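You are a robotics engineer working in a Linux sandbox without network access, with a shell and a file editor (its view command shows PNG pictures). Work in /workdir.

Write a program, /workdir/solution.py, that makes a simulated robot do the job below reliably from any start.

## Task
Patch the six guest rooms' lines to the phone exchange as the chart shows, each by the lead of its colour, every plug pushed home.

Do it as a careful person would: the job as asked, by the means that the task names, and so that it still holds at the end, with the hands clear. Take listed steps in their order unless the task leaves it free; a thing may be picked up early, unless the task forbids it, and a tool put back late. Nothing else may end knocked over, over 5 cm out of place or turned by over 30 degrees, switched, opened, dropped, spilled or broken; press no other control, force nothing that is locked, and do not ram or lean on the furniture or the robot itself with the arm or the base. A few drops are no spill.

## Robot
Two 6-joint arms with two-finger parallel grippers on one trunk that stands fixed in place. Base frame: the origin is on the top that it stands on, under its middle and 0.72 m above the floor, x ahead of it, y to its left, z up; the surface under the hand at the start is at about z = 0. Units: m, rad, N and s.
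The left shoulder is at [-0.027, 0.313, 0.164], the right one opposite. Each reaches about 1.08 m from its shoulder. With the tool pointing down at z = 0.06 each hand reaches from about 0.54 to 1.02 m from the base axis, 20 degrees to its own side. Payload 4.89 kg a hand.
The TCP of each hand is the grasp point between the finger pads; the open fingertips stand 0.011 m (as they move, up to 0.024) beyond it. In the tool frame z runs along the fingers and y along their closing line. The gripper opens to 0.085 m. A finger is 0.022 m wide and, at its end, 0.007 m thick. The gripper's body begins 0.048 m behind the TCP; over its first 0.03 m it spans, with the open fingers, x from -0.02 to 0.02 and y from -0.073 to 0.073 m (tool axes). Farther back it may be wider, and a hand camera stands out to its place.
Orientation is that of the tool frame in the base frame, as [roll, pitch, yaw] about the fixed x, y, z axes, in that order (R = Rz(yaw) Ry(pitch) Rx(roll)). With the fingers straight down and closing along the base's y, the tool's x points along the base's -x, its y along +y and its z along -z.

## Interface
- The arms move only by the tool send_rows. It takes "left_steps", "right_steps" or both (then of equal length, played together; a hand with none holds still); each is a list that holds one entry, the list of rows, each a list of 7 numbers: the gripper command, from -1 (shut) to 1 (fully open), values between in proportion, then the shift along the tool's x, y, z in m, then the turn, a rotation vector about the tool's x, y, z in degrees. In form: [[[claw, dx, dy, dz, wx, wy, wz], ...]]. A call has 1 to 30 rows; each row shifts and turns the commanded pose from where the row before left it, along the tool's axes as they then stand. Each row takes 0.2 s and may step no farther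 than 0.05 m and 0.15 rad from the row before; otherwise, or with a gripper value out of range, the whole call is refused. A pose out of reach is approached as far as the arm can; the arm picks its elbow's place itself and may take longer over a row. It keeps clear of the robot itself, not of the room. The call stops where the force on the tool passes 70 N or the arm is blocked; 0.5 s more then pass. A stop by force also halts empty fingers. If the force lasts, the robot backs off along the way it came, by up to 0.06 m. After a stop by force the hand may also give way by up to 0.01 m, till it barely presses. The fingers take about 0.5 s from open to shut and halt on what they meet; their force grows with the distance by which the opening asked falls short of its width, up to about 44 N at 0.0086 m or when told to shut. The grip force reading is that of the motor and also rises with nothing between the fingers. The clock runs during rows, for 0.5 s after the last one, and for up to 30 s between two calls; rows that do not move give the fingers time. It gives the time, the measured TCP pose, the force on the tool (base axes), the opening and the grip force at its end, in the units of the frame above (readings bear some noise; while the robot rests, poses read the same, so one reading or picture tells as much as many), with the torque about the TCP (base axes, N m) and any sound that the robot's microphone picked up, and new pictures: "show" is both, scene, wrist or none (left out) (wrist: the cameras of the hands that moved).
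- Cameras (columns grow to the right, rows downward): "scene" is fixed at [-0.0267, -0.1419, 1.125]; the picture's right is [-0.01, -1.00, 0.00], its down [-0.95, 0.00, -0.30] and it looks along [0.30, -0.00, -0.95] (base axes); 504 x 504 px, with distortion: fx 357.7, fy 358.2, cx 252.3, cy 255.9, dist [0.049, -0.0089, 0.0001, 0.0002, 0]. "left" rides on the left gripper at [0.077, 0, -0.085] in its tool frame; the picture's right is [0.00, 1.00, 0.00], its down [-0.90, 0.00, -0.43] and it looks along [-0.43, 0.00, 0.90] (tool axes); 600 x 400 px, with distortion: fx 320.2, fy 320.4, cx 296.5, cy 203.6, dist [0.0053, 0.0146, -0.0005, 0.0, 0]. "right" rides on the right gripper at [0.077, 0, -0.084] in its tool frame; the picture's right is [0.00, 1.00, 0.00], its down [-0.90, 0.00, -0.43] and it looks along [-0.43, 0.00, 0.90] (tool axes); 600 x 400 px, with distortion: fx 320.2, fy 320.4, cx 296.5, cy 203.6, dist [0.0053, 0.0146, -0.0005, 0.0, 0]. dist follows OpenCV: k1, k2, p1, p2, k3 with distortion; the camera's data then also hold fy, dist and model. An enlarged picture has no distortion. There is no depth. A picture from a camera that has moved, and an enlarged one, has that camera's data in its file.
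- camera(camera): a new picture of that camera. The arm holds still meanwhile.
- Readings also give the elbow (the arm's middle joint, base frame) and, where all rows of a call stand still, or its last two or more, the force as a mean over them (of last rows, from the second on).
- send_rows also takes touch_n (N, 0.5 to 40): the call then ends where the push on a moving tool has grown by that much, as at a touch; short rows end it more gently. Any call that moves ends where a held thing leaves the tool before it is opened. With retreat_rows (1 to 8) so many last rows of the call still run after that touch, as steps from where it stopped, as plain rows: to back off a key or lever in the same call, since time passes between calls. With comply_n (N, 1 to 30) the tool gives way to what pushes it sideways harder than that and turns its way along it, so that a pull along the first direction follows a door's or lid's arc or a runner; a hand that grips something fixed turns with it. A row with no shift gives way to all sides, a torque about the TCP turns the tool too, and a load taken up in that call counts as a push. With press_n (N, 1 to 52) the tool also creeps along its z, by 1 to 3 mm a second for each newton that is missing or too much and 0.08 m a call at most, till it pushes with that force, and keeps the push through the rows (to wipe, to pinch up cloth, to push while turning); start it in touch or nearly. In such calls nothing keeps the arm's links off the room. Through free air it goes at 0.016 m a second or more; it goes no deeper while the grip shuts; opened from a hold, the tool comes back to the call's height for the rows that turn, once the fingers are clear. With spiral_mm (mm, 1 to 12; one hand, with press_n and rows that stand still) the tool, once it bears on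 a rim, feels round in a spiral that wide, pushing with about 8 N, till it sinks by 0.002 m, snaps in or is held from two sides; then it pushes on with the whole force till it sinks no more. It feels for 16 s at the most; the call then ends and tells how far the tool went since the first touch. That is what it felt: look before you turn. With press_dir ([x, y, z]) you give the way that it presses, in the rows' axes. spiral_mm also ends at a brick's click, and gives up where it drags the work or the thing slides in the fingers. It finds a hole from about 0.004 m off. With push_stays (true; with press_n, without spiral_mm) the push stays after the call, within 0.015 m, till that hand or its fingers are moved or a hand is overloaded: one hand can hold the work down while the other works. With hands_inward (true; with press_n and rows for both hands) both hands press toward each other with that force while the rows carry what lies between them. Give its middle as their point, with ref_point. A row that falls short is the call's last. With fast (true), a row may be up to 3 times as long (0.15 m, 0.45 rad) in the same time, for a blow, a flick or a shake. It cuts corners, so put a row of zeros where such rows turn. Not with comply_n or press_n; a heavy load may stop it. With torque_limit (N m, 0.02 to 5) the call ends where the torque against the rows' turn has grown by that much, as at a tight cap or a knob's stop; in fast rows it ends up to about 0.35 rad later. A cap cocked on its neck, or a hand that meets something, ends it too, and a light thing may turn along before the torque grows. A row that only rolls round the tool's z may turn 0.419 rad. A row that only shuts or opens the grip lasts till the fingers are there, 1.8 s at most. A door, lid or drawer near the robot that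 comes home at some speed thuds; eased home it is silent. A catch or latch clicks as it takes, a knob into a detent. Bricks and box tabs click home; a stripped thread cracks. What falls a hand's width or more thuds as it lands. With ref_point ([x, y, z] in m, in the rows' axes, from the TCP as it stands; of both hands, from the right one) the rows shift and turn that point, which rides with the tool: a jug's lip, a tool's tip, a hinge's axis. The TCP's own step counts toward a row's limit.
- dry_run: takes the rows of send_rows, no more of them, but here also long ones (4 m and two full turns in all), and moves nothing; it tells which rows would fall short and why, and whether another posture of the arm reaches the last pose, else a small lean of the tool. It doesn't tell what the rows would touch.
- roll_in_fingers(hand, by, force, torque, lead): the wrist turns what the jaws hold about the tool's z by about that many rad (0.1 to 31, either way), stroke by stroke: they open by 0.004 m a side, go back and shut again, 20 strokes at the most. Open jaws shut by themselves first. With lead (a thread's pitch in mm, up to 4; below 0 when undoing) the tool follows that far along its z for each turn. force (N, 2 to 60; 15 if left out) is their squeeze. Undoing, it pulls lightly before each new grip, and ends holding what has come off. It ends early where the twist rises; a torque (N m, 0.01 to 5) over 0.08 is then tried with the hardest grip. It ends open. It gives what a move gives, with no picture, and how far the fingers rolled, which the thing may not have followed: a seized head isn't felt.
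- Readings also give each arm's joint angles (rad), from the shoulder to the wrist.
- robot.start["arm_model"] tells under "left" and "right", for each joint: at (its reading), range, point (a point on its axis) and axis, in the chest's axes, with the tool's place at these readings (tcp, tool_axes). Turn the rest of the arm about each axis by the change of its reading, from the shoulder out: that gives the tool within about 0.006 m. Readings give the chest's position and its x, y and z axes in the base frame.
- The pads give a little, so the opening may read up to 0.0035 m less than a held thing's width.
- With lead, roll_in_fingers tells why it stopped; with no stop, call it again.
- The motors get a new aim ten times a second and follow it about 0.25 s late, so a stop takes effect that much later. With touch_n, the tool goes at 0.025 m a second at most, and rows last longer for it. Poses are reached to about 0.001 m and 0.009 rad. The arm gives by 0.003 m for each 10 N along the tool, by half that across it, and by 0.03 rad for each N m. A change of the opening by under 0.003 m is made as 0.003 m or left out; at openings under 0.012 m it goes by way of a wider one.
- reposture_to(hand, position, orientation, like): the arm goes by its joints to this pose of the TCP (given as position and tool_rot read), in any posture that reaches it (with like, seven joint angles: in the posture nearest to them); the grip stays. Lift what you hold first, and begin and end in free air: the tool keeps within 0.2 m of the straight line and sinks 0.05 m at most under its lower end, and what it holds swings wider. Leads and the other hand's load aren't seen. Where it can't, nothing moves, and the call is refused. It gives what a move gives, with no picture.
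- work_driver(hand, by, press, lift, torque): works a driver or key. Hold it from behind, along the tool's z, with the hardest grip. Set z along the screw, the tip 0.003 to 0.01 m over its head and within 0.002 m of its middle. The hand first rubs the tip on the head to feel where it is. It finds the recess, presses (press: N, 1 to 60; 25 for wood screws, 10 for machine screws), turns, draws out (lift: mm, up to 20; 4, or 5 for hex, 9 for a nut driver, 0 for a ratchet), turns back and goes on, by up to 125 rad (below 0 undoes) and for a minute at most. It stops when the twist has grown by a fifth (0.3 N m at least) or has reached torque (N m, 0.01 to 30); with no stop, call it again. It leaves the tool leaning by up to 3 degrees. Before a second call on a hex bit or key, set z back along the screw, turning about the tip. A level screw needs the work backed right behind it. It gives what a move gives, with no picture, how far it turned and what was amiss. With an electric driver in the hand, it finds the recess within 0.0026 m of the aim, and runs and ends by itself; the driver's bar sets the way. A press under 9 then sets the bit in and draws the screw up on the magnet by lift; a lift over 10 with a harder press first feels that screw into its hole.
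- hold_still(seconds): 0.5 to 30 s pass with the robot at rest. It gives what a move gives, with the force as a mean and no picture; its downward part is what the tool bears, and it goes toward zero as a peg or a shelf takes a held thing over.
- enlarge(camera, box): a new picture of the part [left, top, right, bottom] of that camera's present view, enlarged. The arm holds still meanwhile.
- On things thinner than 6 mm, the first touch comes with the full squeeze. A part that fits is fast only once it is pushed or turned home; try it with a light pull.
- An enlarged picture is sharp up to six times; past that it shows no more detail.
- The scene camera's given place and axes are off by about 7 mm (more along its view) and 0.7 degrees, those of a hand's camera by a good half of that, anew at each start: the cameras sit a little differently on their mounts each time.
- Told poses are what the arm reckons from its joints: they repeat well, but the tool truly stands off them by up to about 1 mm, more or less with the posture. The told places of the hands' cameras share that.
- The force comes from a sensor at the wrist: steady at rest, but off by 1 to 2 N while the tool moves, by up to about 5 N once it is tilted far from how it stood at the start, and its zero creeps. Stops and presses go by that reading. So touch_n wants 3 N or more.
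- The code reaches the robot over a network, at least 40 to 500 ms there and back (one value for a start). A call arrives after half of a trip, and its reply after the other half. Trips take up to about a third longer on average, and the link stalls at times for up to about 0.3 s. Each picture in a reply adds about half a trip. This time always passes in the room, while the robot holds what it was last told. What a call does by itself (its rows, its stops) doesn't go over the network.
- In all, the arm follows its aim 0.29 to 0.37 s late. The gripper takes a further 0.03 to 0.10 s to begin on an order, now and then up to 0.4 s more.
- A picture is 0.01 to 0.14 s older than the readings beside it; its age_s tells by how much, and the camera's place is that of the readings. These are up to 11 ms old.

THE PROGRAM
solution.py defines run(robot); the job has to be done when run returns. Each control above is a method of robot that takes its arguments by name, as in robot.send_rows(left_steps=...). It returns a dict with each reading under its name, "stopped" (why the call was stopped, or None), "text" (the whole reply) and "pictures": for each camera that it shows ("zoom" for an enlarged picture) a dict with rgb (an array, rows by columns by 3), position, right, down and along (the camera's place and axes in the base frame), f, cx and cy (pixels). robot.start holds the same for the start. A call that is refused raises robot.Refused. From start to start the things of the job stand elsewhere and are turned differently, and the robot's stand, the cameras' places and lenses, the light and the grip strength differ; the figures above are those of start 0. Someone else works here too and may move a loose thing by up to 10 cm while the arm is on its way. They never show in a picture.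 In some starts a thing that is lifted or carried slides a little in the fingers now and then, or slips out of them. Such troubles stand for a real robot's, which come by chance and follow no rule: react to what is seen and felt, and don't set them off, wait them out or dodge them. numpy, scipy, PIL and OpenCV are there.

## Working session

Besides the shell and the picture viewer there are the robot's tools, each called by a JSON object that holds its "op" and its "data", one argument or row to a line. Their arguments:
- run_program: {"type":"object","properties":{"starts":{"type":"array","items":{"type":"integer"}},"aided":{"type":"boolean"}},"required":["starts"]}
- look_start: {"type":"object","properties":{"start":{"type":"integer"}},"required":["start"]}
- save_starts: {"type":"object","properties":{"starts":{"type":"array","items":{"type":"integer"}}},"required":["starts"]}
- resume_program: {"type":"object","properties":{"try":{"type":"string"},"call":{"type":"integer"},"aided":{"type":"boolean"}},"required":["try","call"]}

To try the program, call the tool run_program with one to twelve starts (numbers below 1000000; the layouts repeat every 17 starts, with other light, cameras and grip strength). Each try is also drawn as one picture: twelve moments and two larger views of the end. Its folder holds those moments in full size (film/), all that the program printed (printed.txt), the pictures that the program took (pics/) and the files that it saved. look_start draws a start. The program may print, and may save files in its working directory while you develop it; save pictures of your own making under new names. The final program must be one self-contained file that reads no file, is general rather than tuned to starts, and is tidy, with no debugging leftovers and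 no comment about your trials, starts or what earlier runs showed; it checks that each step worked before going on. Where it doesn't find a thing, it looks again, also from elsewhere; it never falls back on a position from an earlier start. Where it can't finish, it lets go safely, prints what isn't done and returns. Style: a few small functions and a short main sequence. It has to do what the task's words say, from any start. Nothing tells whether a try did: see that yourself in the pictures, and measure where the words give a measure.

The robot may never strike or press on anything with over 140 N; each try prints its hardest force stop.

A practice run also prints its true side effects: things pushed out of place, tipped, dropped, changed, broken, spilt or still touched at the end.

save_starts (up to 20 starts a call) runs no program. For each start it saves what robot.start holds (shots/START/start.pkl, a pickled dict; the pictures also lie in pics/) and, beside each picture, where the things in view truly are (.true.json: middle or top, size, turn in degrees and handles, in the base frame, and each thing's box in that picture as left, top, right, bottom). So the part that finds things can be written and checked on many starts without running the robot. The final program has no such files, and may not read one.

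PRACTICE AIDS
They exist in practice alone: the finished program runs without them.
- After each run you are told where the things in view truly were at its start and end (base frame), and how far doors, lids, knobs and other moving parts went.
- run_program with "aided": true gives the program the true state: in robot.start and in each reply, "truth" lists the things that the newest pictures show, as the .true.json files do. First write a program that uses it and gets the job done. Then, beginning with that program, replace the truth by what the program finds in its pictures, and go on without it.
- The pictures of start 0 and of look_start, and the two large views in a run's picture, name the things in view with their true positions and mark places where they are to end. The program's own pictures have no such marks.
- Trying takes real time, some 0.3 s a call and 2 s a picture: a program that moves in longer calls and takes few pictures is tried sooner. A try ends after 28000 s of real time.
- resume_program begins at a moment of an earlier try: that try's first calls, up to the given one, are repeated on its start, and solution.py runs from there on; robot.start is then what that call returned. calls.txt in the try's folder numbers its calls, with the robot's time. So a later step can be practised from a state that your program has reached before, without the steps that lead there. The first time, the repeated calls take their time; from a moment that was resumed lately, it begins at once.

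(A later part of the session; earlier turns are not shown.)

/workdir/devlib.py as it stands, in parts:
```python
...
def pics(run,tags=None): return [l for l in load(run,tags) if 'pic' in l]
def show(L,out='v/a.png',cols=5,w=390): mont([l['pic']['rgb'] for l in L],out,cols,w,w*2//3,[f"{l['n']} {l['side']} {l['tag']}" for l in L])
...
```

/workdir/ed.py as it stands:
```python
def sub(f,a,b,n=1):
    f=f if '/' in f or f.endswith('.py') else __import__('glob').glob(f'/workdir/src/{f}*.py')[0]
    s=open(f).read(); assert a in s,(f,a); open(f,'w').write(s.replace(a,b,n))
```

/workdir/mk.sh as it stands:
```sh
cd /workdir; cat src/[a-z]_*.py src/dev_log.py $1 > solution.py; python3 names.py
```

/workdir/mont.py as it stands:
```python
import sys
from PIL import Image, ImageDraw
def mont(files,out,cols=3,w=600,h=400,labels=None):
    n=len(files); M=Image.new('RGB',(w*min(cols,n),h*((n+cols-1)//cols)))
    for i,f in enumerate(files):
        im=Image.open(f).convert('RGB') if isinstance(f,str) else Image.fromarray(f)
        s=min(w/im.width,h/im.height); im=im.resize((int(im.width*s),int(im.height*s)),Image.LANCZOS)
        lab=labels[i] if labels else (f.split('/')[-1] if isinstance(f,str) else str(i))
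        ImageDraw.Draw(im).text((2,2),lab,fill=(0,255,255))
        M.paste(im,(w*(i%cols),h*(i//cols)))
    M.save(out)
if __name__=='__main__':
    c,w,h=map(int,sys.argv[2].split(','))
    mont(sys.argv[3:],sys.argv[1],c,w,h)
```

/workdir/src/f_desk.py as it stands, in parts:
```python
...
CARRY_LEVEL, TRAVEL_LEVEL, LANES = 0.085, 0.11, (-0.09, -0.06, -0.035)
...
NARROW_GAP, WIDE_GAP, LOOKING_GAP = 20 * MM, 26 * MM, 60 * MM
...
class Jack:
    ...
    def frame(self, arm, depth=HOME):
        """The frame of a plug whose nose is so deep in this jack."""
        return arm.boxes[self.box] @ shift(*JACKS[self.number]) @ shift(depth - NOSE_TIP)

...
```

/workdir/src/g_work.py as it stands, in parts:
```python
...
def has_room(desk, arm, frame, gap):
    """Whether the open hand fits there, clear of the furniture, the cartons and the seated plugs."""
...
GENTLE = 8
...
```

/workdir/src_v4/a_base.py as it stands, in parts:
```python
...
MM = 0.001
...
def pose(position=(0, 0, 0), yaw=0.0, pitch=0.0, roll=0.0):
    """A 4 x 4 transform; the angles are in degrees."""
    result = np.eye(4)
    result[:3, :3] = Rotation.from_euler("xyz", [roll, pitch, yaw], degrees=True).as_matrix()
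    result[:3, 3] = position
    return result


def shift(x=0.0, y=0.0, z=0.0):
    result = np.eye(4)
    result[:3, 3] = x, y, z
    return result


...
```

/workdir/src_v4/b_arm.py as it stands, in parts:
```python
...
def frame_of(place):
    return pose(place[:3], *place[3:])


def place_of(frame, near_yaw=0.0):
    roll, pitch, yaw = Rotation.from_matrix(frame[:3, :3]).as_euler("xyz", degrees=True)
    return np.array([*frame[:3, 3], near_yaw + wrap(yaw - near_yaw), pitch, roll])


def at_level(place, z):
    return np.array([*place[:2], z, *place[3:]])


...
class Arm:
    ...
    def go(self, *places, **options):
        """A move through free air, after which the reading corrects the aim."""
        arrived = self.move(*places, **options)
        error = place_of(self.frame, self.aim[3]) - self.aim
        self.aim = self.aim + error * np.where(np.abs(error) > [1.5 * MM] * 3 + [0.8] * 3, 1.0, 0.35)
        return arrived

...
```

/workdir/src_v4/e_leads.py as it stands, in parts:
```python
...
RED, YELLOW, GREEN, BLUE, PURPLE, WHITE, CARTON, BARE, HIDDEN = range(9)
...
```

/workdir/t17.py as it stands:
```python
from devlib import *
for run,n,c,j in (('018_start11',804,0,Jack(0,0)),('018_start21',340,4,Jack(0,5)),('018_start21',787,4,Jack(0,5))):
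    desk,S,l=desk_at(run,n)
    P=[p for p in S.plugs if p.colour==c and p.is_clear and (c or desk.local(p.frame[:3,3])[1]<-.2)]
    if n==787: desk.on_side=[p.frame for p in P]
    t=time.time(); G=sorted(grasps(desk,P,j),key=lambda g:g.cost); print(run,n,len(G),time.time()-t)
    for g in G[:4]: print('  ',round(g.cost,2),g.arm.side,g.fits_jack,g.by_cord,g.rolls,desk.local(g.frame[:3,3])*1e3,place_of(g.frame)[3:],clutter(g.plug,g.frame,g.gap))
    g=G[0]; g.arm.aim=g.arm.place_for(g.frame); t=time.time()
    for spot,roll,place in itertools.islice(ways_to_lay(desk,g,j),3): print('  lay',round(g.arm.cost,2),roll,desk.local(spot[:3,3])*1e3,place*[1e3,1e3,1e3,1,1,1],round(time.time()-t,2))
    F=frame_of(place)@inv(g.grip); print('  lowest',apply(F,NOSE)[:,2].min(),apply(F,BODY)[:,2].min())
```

{"op": "run_program", "data": {
  "starts": [0,13,14],
  "aided": true
}}

```text
start 0: the program ran to its end; ended at 373 s after 208 calls; force stops 0; side effects: none; picture: runs/020_start0/film.png
truly, at the start (base frame, m): red patch lead middle [0.367, -0.47, 0.003]; red phone plug middle [0.491, -0.455, 0.007], turned -94.0 degrees; red phone plug middle [0.489, -0.489, 0.007], turned -94.0 degrees; yellow patch lead middle [0.204, 0.278, 0.003]; yellow phone plug middle [0.317, 0.334, 0.007], turned -72.0 degrees; yellow phone plug middle [0.327, 0.301, 0.007], turned -72.0 degrees; green patch lead middle [0.234, -0.487, 0.003]; green phone plug middle [0.343, -0.423, 0.007], turned -72.0 degrees; green phone plug middle [0.356, -0.455, 0.007], turned -67.0 degrees; blue patch lead middle [0.371, 0.198, 0.003]; blue phone plug middle [0.475, 0.265, 0.007], turned -58.0 degrees; blue phone plug middle [0.493, 0.236, 0.007], turned -58.0 degrees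; white patch lead middle [0.22, -0.561, 0.004]; white phone plug middle [0.338, -0.614, 0.007], turned -122.0 degrees; white phone plug middle [0.314, -0.639, 0.007], turned -116.0 degrees; purple patch lead middle [0.186, 0.111, 0.003]
truly, at the end (base frame, m): red patch lead middle [0.367, -0.47, 0.003]; red phone plug middle [0.491, -0.455, 0.007], turned -94.0 degrees; red phone plug middle [0.489, -0.489, 0.007], turned -94.0 degrees; yellow patch lead middle [0.168, 0.302, 0.014]; yellow phone plug middle [0.291, 0.35, 0.008], turned -159.0 degrees; yellow phone plug middle [0.279, 0.235, 0.008], turned 10.0 degrees; green patch lead middle [0.234, -0.487, 0.003]; green phone plug middle [0.343, -0.423, 0.007], turned -72.0 degrees; green phone plug middle [0.356, -0.455, 0.007], turned -67.0 degrees; blue patch lead middle [0.371, 0.198, 0.003]; blue phone plug middle [0.475, 0.265, 0.007], turned -58.0 degrees; blue phone plug middle [0.493, 0.236, 0.007], turned -58.0 degrees; white patch lead middle [0.22, -0.561, 0.004]; white phone plug middle [0.338, -0.614, 0.007], turned -122.0 degrees; white phone plug middle [0.314, -0.639, 0.007], turned -116.0 degrees; purple patch lead middle [0.186, 0.111, 0.003]

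start 13: the program ran to its end; ended at 397 s after 176 calls; force stops 0; side effects: none; picture: runs/020_start13/film.png
truly, at the start (base frame, m): red patch lead middle [0.352, -0.294, 0.008]; red phone plug middle [0.47, -0.257, 0.007], turned -80.0 degrees; red phone plug middle [0.476, -0.29, 0.007], turned -80.0 degrees; yellow patch lead middle [0.248, 0.503, 0.003]; yellow phone plug middle [0.373, 0.488, 0.007], turned -105.0 degrees; yellow phone plug middle [0.365, 0.455, 0.007], turned -105.0 degrees; green patch lead middle [0.252, -0.292, 0.003]; blue patch lead middle [0.389, 0.316, 0.003]; blue phone plug middle [0.515, 0.319, 0.007], turned -96.0 degrees; blue phone plug middle [0.511, 0.285, 0.007], turned -96.0 degrees; white patch lead middle [0.34, -0.356, 0.003]; white phone plug middle [0.464, -0.337, 0.007], turned -89.0 degrees; white phone plug middle [0.465, -0.371, 0.007], turned -89.0 degrees; purple patch lead middle [0.218, 0.281, 0.003]; purple phone plug middle [0.339, 0.313, 0.007], turned -83.0 degrees; purple phone plug middle [0.344, 0.28, 0.007], turned -83.0 degrees
truly, at the end (base frame, m): red patch lead middle [0.352, -0.294, 0.008]; red phone plug middle [0.47, -0.257, 0.007], turned -80.0 degrees; red phone plug middle [0.476, -0.29, 0.007], turned -80.0 degrees; yellow patch lead middle [0.282, 0.428, 0.005]; yellow phone plug middle [0.39, 0.539, 0.007], turned -52.0 degrees; yellow phone plug middle [0.398, 0.346, 0.01], turned -100.0 degrees; green patch lead middle [0.252, -0.292, 0.003]; green phone plug middle [0.377, -0.281, 0.007], turned -93.0 degrees; green phone plug middle [0.375, -0.315, 0.007], turned -93.0 degrees; blue patch lead middle [0.389, 0.316, 0.003]; blue phone plug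 middle [0.515, 0.319, 0.007], turned -96.0 degrees; blue phone plug middle [0.511, 0.285, 0.007], turned -96.0 degrees; white patch lead middle [0.34, -0.356, 0.003]; white phone plug middle [0.464, -0.337, 0.007], turned -89.0 degrees; white phone plug middle [0.465, -0.371, 0.007], turned -89.0 degrees; purple patch lead middle [0.218, 0.281, 0.003]

start 14: the program ran to its end; ended at 181 s after 99 calls; force stops 0; side effects: none; picture: runs/020_start14/film.png
truly, at the start (base frame, m): red patch lead middle [0.35, -0.543, 0.003]; red phone plug middle [0.472, -0.521, 0.007], turned -83.0 degrees; red phone plug middle [0.476, -0.555, 0.007], turned -83.0 degrees; yellow patch lead middle [0.251, 0.279, 0.003]; yellow phone plug middle [0.374, 0.303, 0.007], turned -87.0 degrees; yellow phone plug middle [0.376, 0.269, 0.007], turned -87.0 degrees; green patch lead middle [0.357, -0.424, 0.003]; green phone plug middle [0.483, -0.421, 0.007], turned -96.0 degrees; green phone plug middle [0.479, -0.455, 0.007], turned -96.0 degrees; blue patch lead middle [0.354, 0.248, 0.003]; blue phone plug middle [0.475, 0.268, 0.007], turned -124.0 degrees; blue phone plug middle [0.456, 0.24, 0.007], turned -124.0 degrees; white patch lead middle [0.152, -0.654, 0.003]; white phone plug middle [0.258, -0.586, 0.007], turned -65.0 degrees; white phone plug middle [0.272, -0.617, 0.007], turned -65.0 degrees; purple patch lead middle [0.297, 0.146, 0.003]
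truly, at the end (base frame, m): red patch lead middle [0.35, -0.543, 0.003]; red phone plug middle [0.472, -0.521, 0.007], turned -83.0 degrees; red phone plug middle [0.476, -0.555, 0.007], turned -83.0 degrees; yellow patch lead middle [0.156, 0.233, 0.016]; yellow phone plug middle [0.279, 0.313, 0.008], turned -86.0 degrees; yellow phone plug middle [0.234, 0.112, 0.009], turned -102.0 degrees; green patch lead middle [0.357, -0.424, 0.003]; green phone plug middle [0.483, -0.421, 0.007], turned -96.0 degrees; green phone plug middle [0.479, -0.455, 0.007], turned -96.0 degrees; blue patch lead middle [0.354, 0.249, 0.003]; blue phone plug middle [0.475, 0.268, 0.007], turned -124.0 degrees; blue phone plug middle [0.456, 0.24, 0.007], turned -125.0 degrees; white patch lead middle [0.152, -0.654, 0.003]; white phone plug middle [0.258, -0.586, 0.007], turned -65.0 degrees; white phone plug middle [0.272, -0.617, 0.007], turned -65.0 degrees; purple patch lead middle [0.297, 0.146, 0.003]
```

```bash
cd /workdir; python3 lg.py 20 -a | cut -c1-260; python3 - <<'E'
from devlib import *
L=[l for r in ('020_start0','020_start13') for l in pics(r,('hover','before','opened'))[:16]]
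show(L,cols=8,w=245)
E
```

```text
== runs/020_start0
   !! 9 ['left hand out of reach, approached as far as the arm can: row 2 (row 2: the arm would meet the other arm; short by 0.014 m and 0.0 rad)']
yellow>flip 0@42 state [0.327, 0.301, 0.007] -72.0 90 [0.0, 0.014] [0.3925 0.2675 0 ] | left boot 0.87 [-13 444 8] [21 0 20] 0.016 true [-0.6 -1 -0 ] 90 | took 0.0073 43.4 | lay 0.8 -58 [-60 360 7] -31
yellow>flip 1@60 state [0.26, 0.206, 0.008] 16.0 90 [0.0, 0.015] [0.2525 0.2075 0.007 ] | left boot 0.79 [-79 372 8] [-28 0 -20] 0.016 true [-0.2 1 1 ] 90 | took 0.0077 43.9 | lay 0.4 58 [20 390 7] -20
yellow>flip 2@86 state [0.337, 0.257, 0.007] -81.0 90 [0.0, 0.014] [0.3325 0.2375 0.007 ] | left boot 0.87 [-5 403 8] [11 0 20] 0.016 true [0.2 -0.1 0 ] 90 | took 0.0073 43.9 | lay 0.4 -58 [-40 390 7] -24 | !! 97 touch 
yellow>flip 3@104 state [0.278, 0.236, 0.008] 3.0 90 [0.0, 0.015] [0.2725 0.2375 0.007 ] | left boot 0.86 [-64 396 7] [-13 0 0] 0.016 true [0.2 -0.6 1 ] 90 | took 0.0077 43.6 | lay 0.3 58 [60 420 7] -14
yellow>flip 4@154 state [0.37, 0.196, 0.008] -100.0 90 [0.0, 0.015] [0.3725 0.2675 0.007 ] | left boot 0.85 [29 353 8] [-9 0 20] 0.016 true [-0.6 -0.6 1 ] 90 | took 0.0077 43.5 | lay 0.3 -58 [-0 390 7] -30
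yellow>flip 5@172 state [0.319, 0.236, 0.008] 20.0 90 [0.0, 0.015] [0.3125 0.2375 0.007 ] | left boot 0.82 [-20 402 8] [-28 0 -20] 0.016 true [-0.3 1 1 ] 90 | took 0.0077 43.4 | lay 0.3 58 [60 420 7] -21
yellow>flip 6@190 state [0.374, 0.281, 0.007] -77.0 90 [0.0, 0.014] [0.3725 0.2675 0.007 ] | left boot 0.87 [33 426 8] [15 0 20] 0.016 true [-0.7 -0.9 -0 ] 90 | took 0.0073 43.6 | lay 0.4 -58 [-40 390 7] -32
yellow>flip 7@208 state [0.279, 0.235, 0.008] 10.0 90 [0.0, 0.015] [0.2725 0.2375 0.007 ]
== runs/020_start13
yellow>flip 0@38 state [0.365, 0.455, 0.007] -105.0 90 [0.0, 0.014] [0.385 0.4175 0 ] | left boot 0.87 [31 466 8] [-15 0 -20] 0.016 true [0.7 -0.1 -0 ] 90 | took 0.0071 21.7 | lay 0.3 58 [120 390 7] -25 | !! 58 touch | !! 59 touch 
yellow>flip 1@62 state [0.431, 0.392, 0.007] -107.0 88 [-0.001, 0.015] [0.425 0.3875 0.007 ] | left boot 0.81 [97 403 8] [-17 0 20] 0.016 true [0.5 0.3 -0 ] 88 | took 0.0071 21.5 | lay 0.3 -58 [40 420 7] -29
yellow>flip 2@81 state [0.354, 0.424, 0.008] 26.0 90 [0.0, 0.015] [0.345 0.4175 0.007 ] | left boot 0.83 [25 443 8] [-35 0 -20] 0.016 true [-0.4 0.6 1 ] 90 | took 0.0071 21.5 | lay 0.2 58 [120 420 7] -27
yellow>flip 3@100 state [0.432, 0.428, 0.008] -91.0 85 [-0.001, 0.017] [0.425 0.4175 0.007 ] | left boot 0.85 [98 432 8] [-2 0 20] 0.016 true [-0.5 -0.5 1 ] 85 | took 0.0071 22.2 | lay 0.4 -58 [40 420 7] -30
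yellow>flip 4@119 state [0.355, 0.424, 0.008] 25.0 90 [0.0, 0.015] [0.345 0.4175 0.007 ] | left boot 0.84 [27 445 8] [-39 -0 -20] 0.016 true [-0.6 0.9 1 ] 90 | took 0.0071 21.5 | lay 0.1 58 [120 420 7] -27
yellow>flip 5@138 state [0.426, 0.426, 0.008] -81.0 84 [-0.001, 0.017] [0.425 0.4175 0.007 ] | left boot 0.87 [92 424 8] [9 0 20] 0.016 true [-0.9 -0.4 1 ] 84 | took 0.0076 21.7 | lay 0.4 -58 [40 420 7] -31
yellow>flip 6@157 state [0.352, 0.421, 0.008] -43.0 85 [-0.001, 0.018] [0.345 0.4175 0.007 ] | left boot 0.85 [25 442 8] [-41 0 -20] 0.016 true [-1.2 1.4 1 ] 85 | took 0.0076 22.1 | lay 0.2 58 [120 420 7] -26
yellow>flip 7@176 state [0.398, 0.346, 0.01] -100.0 75 [-0.003, 0.022] [0.425 0.4175 0.007 ]
== runs/020_start14
   !! 9 ['left hand out of reach, approached as far as the arm can: row 2 (row 2: the arm would meet the other arm; short by 0.014 m and 0.0 rad)']
yellow>flip 0@42 state [0.376, 0.269, 0.007] -87.0 90 [0.0, 0.014] [0.3875 0.27 0 ] | left boot 0.84 [38 418 8] [6 0 -20] 0.016 true [0.2 -1.7 -0 ] 90 | took 0.0076 28.8 | lay 0.8 58 [-0 360 7] -23
yellow>flip 1@66 state [0.315, 0.22, 0.01] -96.0 93 [0.001, 0.02] [0.3075 0.21 0.007 ] | left boot 0.86 [-20 373 8] [-4 0 20] 0.016 true [-1.9 -1.2 3 ] 93 | took 0.0081 28.8 | lay 0.5 -58 [-100 240 7] -40
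yellow>flip 2@84 state [0.234, 0.112, 0.009] -102.0 84 [-0.001, 0.02] [0.2075 0.09 0.007 ] | T: no hand fits around the lead
yellow>flip 3@87 state [0.234, 0.112, 0.009] -102.0 84 [-0.001, 0.02] [0.2075 0.09 0.007 ] | T: no hand fits around the lead
yellow>flip 4@90 state [0.234, 0.112, 0.009] -102.0 84 [-0.001, 0.02] [0.2075 0.09 0.007 ] | T: no hand fits around the lead
yellow>flip 5@93 state [0.234, 0.112, 0.009] -102.0 84 [-0.001, 0.02] [0.2075 0.09 0.007 ] | T: no hand fits around the lead
yellow>flip 6@96 state [0.234, 0.112, 0.009] -102.0 84 [-0.001, 0.02] [0.2075 0.09 0.007 ] | T: no hand fits around the lead
yellow>flip 7@99 state [0.234, 0.112, 0.009] -102.0 84 [-0.001, 0.02] [0.2075 0.09 0.007 ]
```

View /workdir/v/a.png

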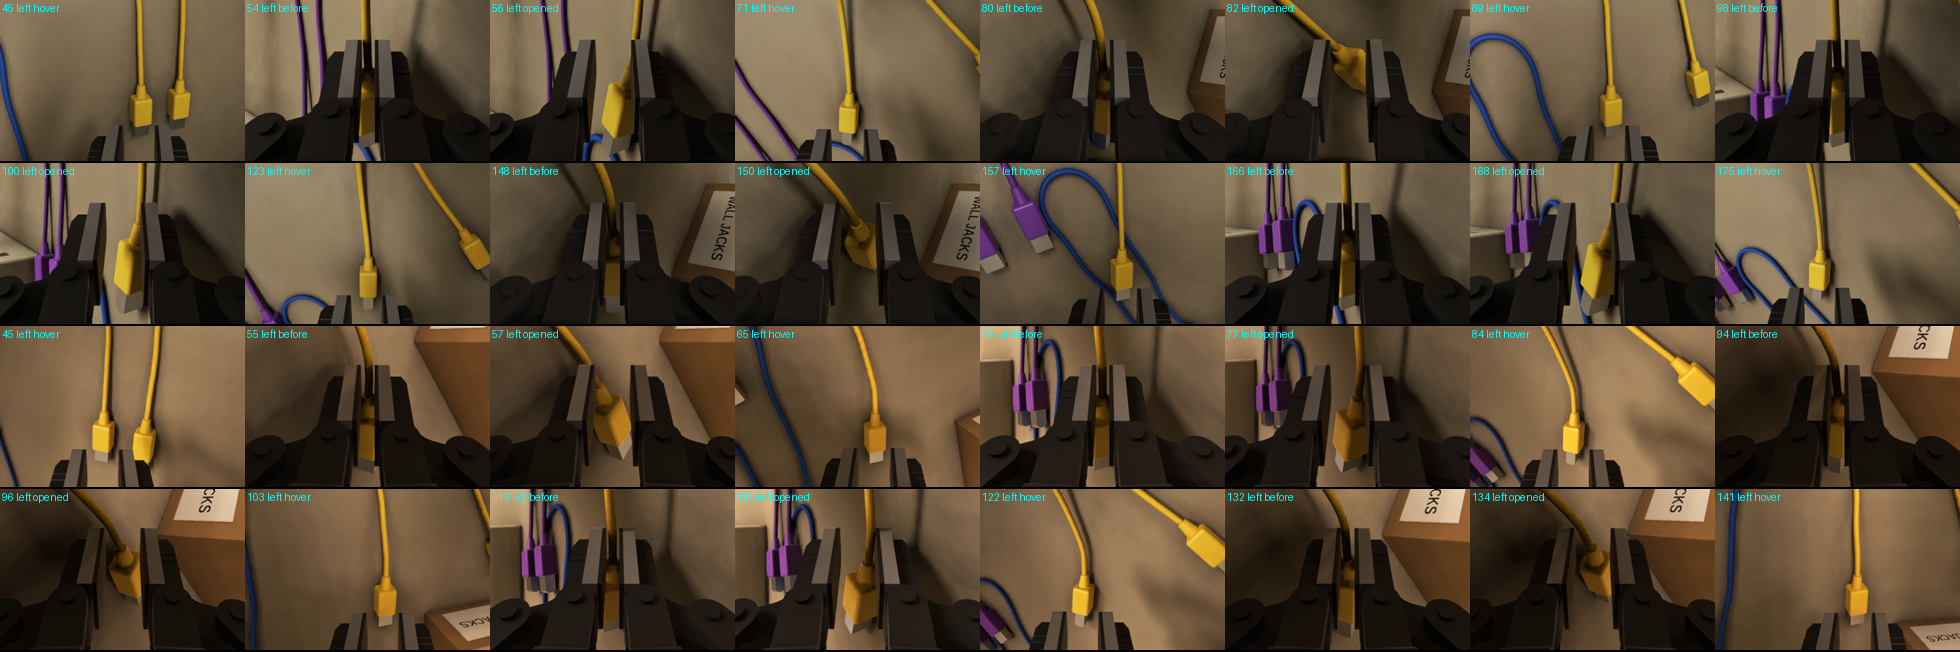

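```bash
cd /workdir && cat > e3.py <<'E'
from ed import sub
sub('g_','INNER = 1  # DEV\n','')
sub('g_','''        spot = pose(point, np.clip(250 * (point - other_end)[1], -40, 40))
''','''        aside = (point - other_end)[1] / 2 if seats else point[1] - plug.frame[1, 3]
        spot = pose(point, np.clip(np.degrees(np.arctan2(aside, max(0.12, x + 0.21))), -45, 45))
''')
sub('g_','covered = 10 * np.mean(labels < BARE) - 7 * np.mean(labels == plug.colour) + 0.5 * np.mean(labels == HIDDEN)',
 'covered = 18 * np.mean(labels < BARE) - 14 * np.mean(labels == plug.colour) + 0.8 * np.mean(labels == HIDDEN)')
sub('g_','''    """Draw the hand back along its fingers to the height at which it carries."""
    hand = frame_of(arm.aim)
    way = np.clip((CARRY_LEVEL - hand[2, 3]) / hand[2, 2], 0.01, 0.09)
    return arm.go(place_of(hand @ shift(z=way), arm.aim[3]), step=5 * MM, touch_n=GENTLE)
''','''    """Draw the hand back along its fingers, and up to the height at which it carries."""
    hand = frame_of(arm.aim)
    way = np.clip((CARRY_LEVEL - hand[2, 3]) / hand[2, 2], 0.01, 0.09 if hand[2, 2] > 0.7 else 0.015)
    back = place_of(hand @ shift(z=way), arm.aim[3])
    return arm.go(back, at_level(back, max(back[2], CARRY_LEVEL)), step=5 * MM, touch_n=GENTLE)
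''')
sub('g_','and has_room(desk, arm, frame, WIDE_GAP)):','and all(has_room(desk, arm, shift(ahead) @ frame, WIDE_GAP) for ahead in (0, 0.015))):')
E
PYTHONPATH=. python3 e3.py; sh mk.sh; python3 t17.py | tail -4; sed -n 1,14p runs/020_start0/calls.txt | cut -c1-200; head -3 runs/020_start0/dry.txt
```

```text
  lay 0.71 -58 [-60. 240.   7.] [221.09  94.19  20.88  -7.15  16.   -58.  ] 0.84
  lay 0.82 -58 [-120.  210.    7.] [162.91  70.2   20.88 -22.11  16.   -58.  ] 0.84
  lay 1.17 -58 [-160.  210.    7.] [122.91  70.24  20.88 -22.08  16.   -58.  ] 0.85
  lowest -0.0011414596351655044 0.00011872996732335481
1 0.2 s camera
2 0.6 s camera
3 4.5 s send_rows
4 6.8 s send_rows
5 7.0 s dry_run
6 9.7 s send_rows
7 12.6 s send_rows
8 12.8 s camera
9 14.8 s send_rows
10 15.1 s camera
11 15.9 s dry_run
12 16.1 s dry_run
13 19.6 s send_rows
14 19.9 s enlarge
11 left hand would fall short: row 3, 4, 5, 6, 7, 8, 9, 10, 11, 12, 13 (row 3: the arm would meet the other arm; short by 0.013 m and 0.017 rad; another posture of the arm reaches the last pose)
39 left hand would fall short: row 2, 3, 4, 5, 6, 7, 8, 9, 10, 11, 12, 13, 14, 15, 16, 17, 18, 19, 20, 21, 22, 23 (row 2: the arm would meet the other arm; short by 0.011 m and 0.017 rad; another posture of the arm reaches the last p
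61 left hand would fall short: row 14, 15, 16, 17 (row 14: the arm would meet the robot's body; short by 0.016 m and 0.0 rad; no clear posture reaches the last pose from here; it does with the tool turned by [-0.105, 0.227, -0.07] ra
```

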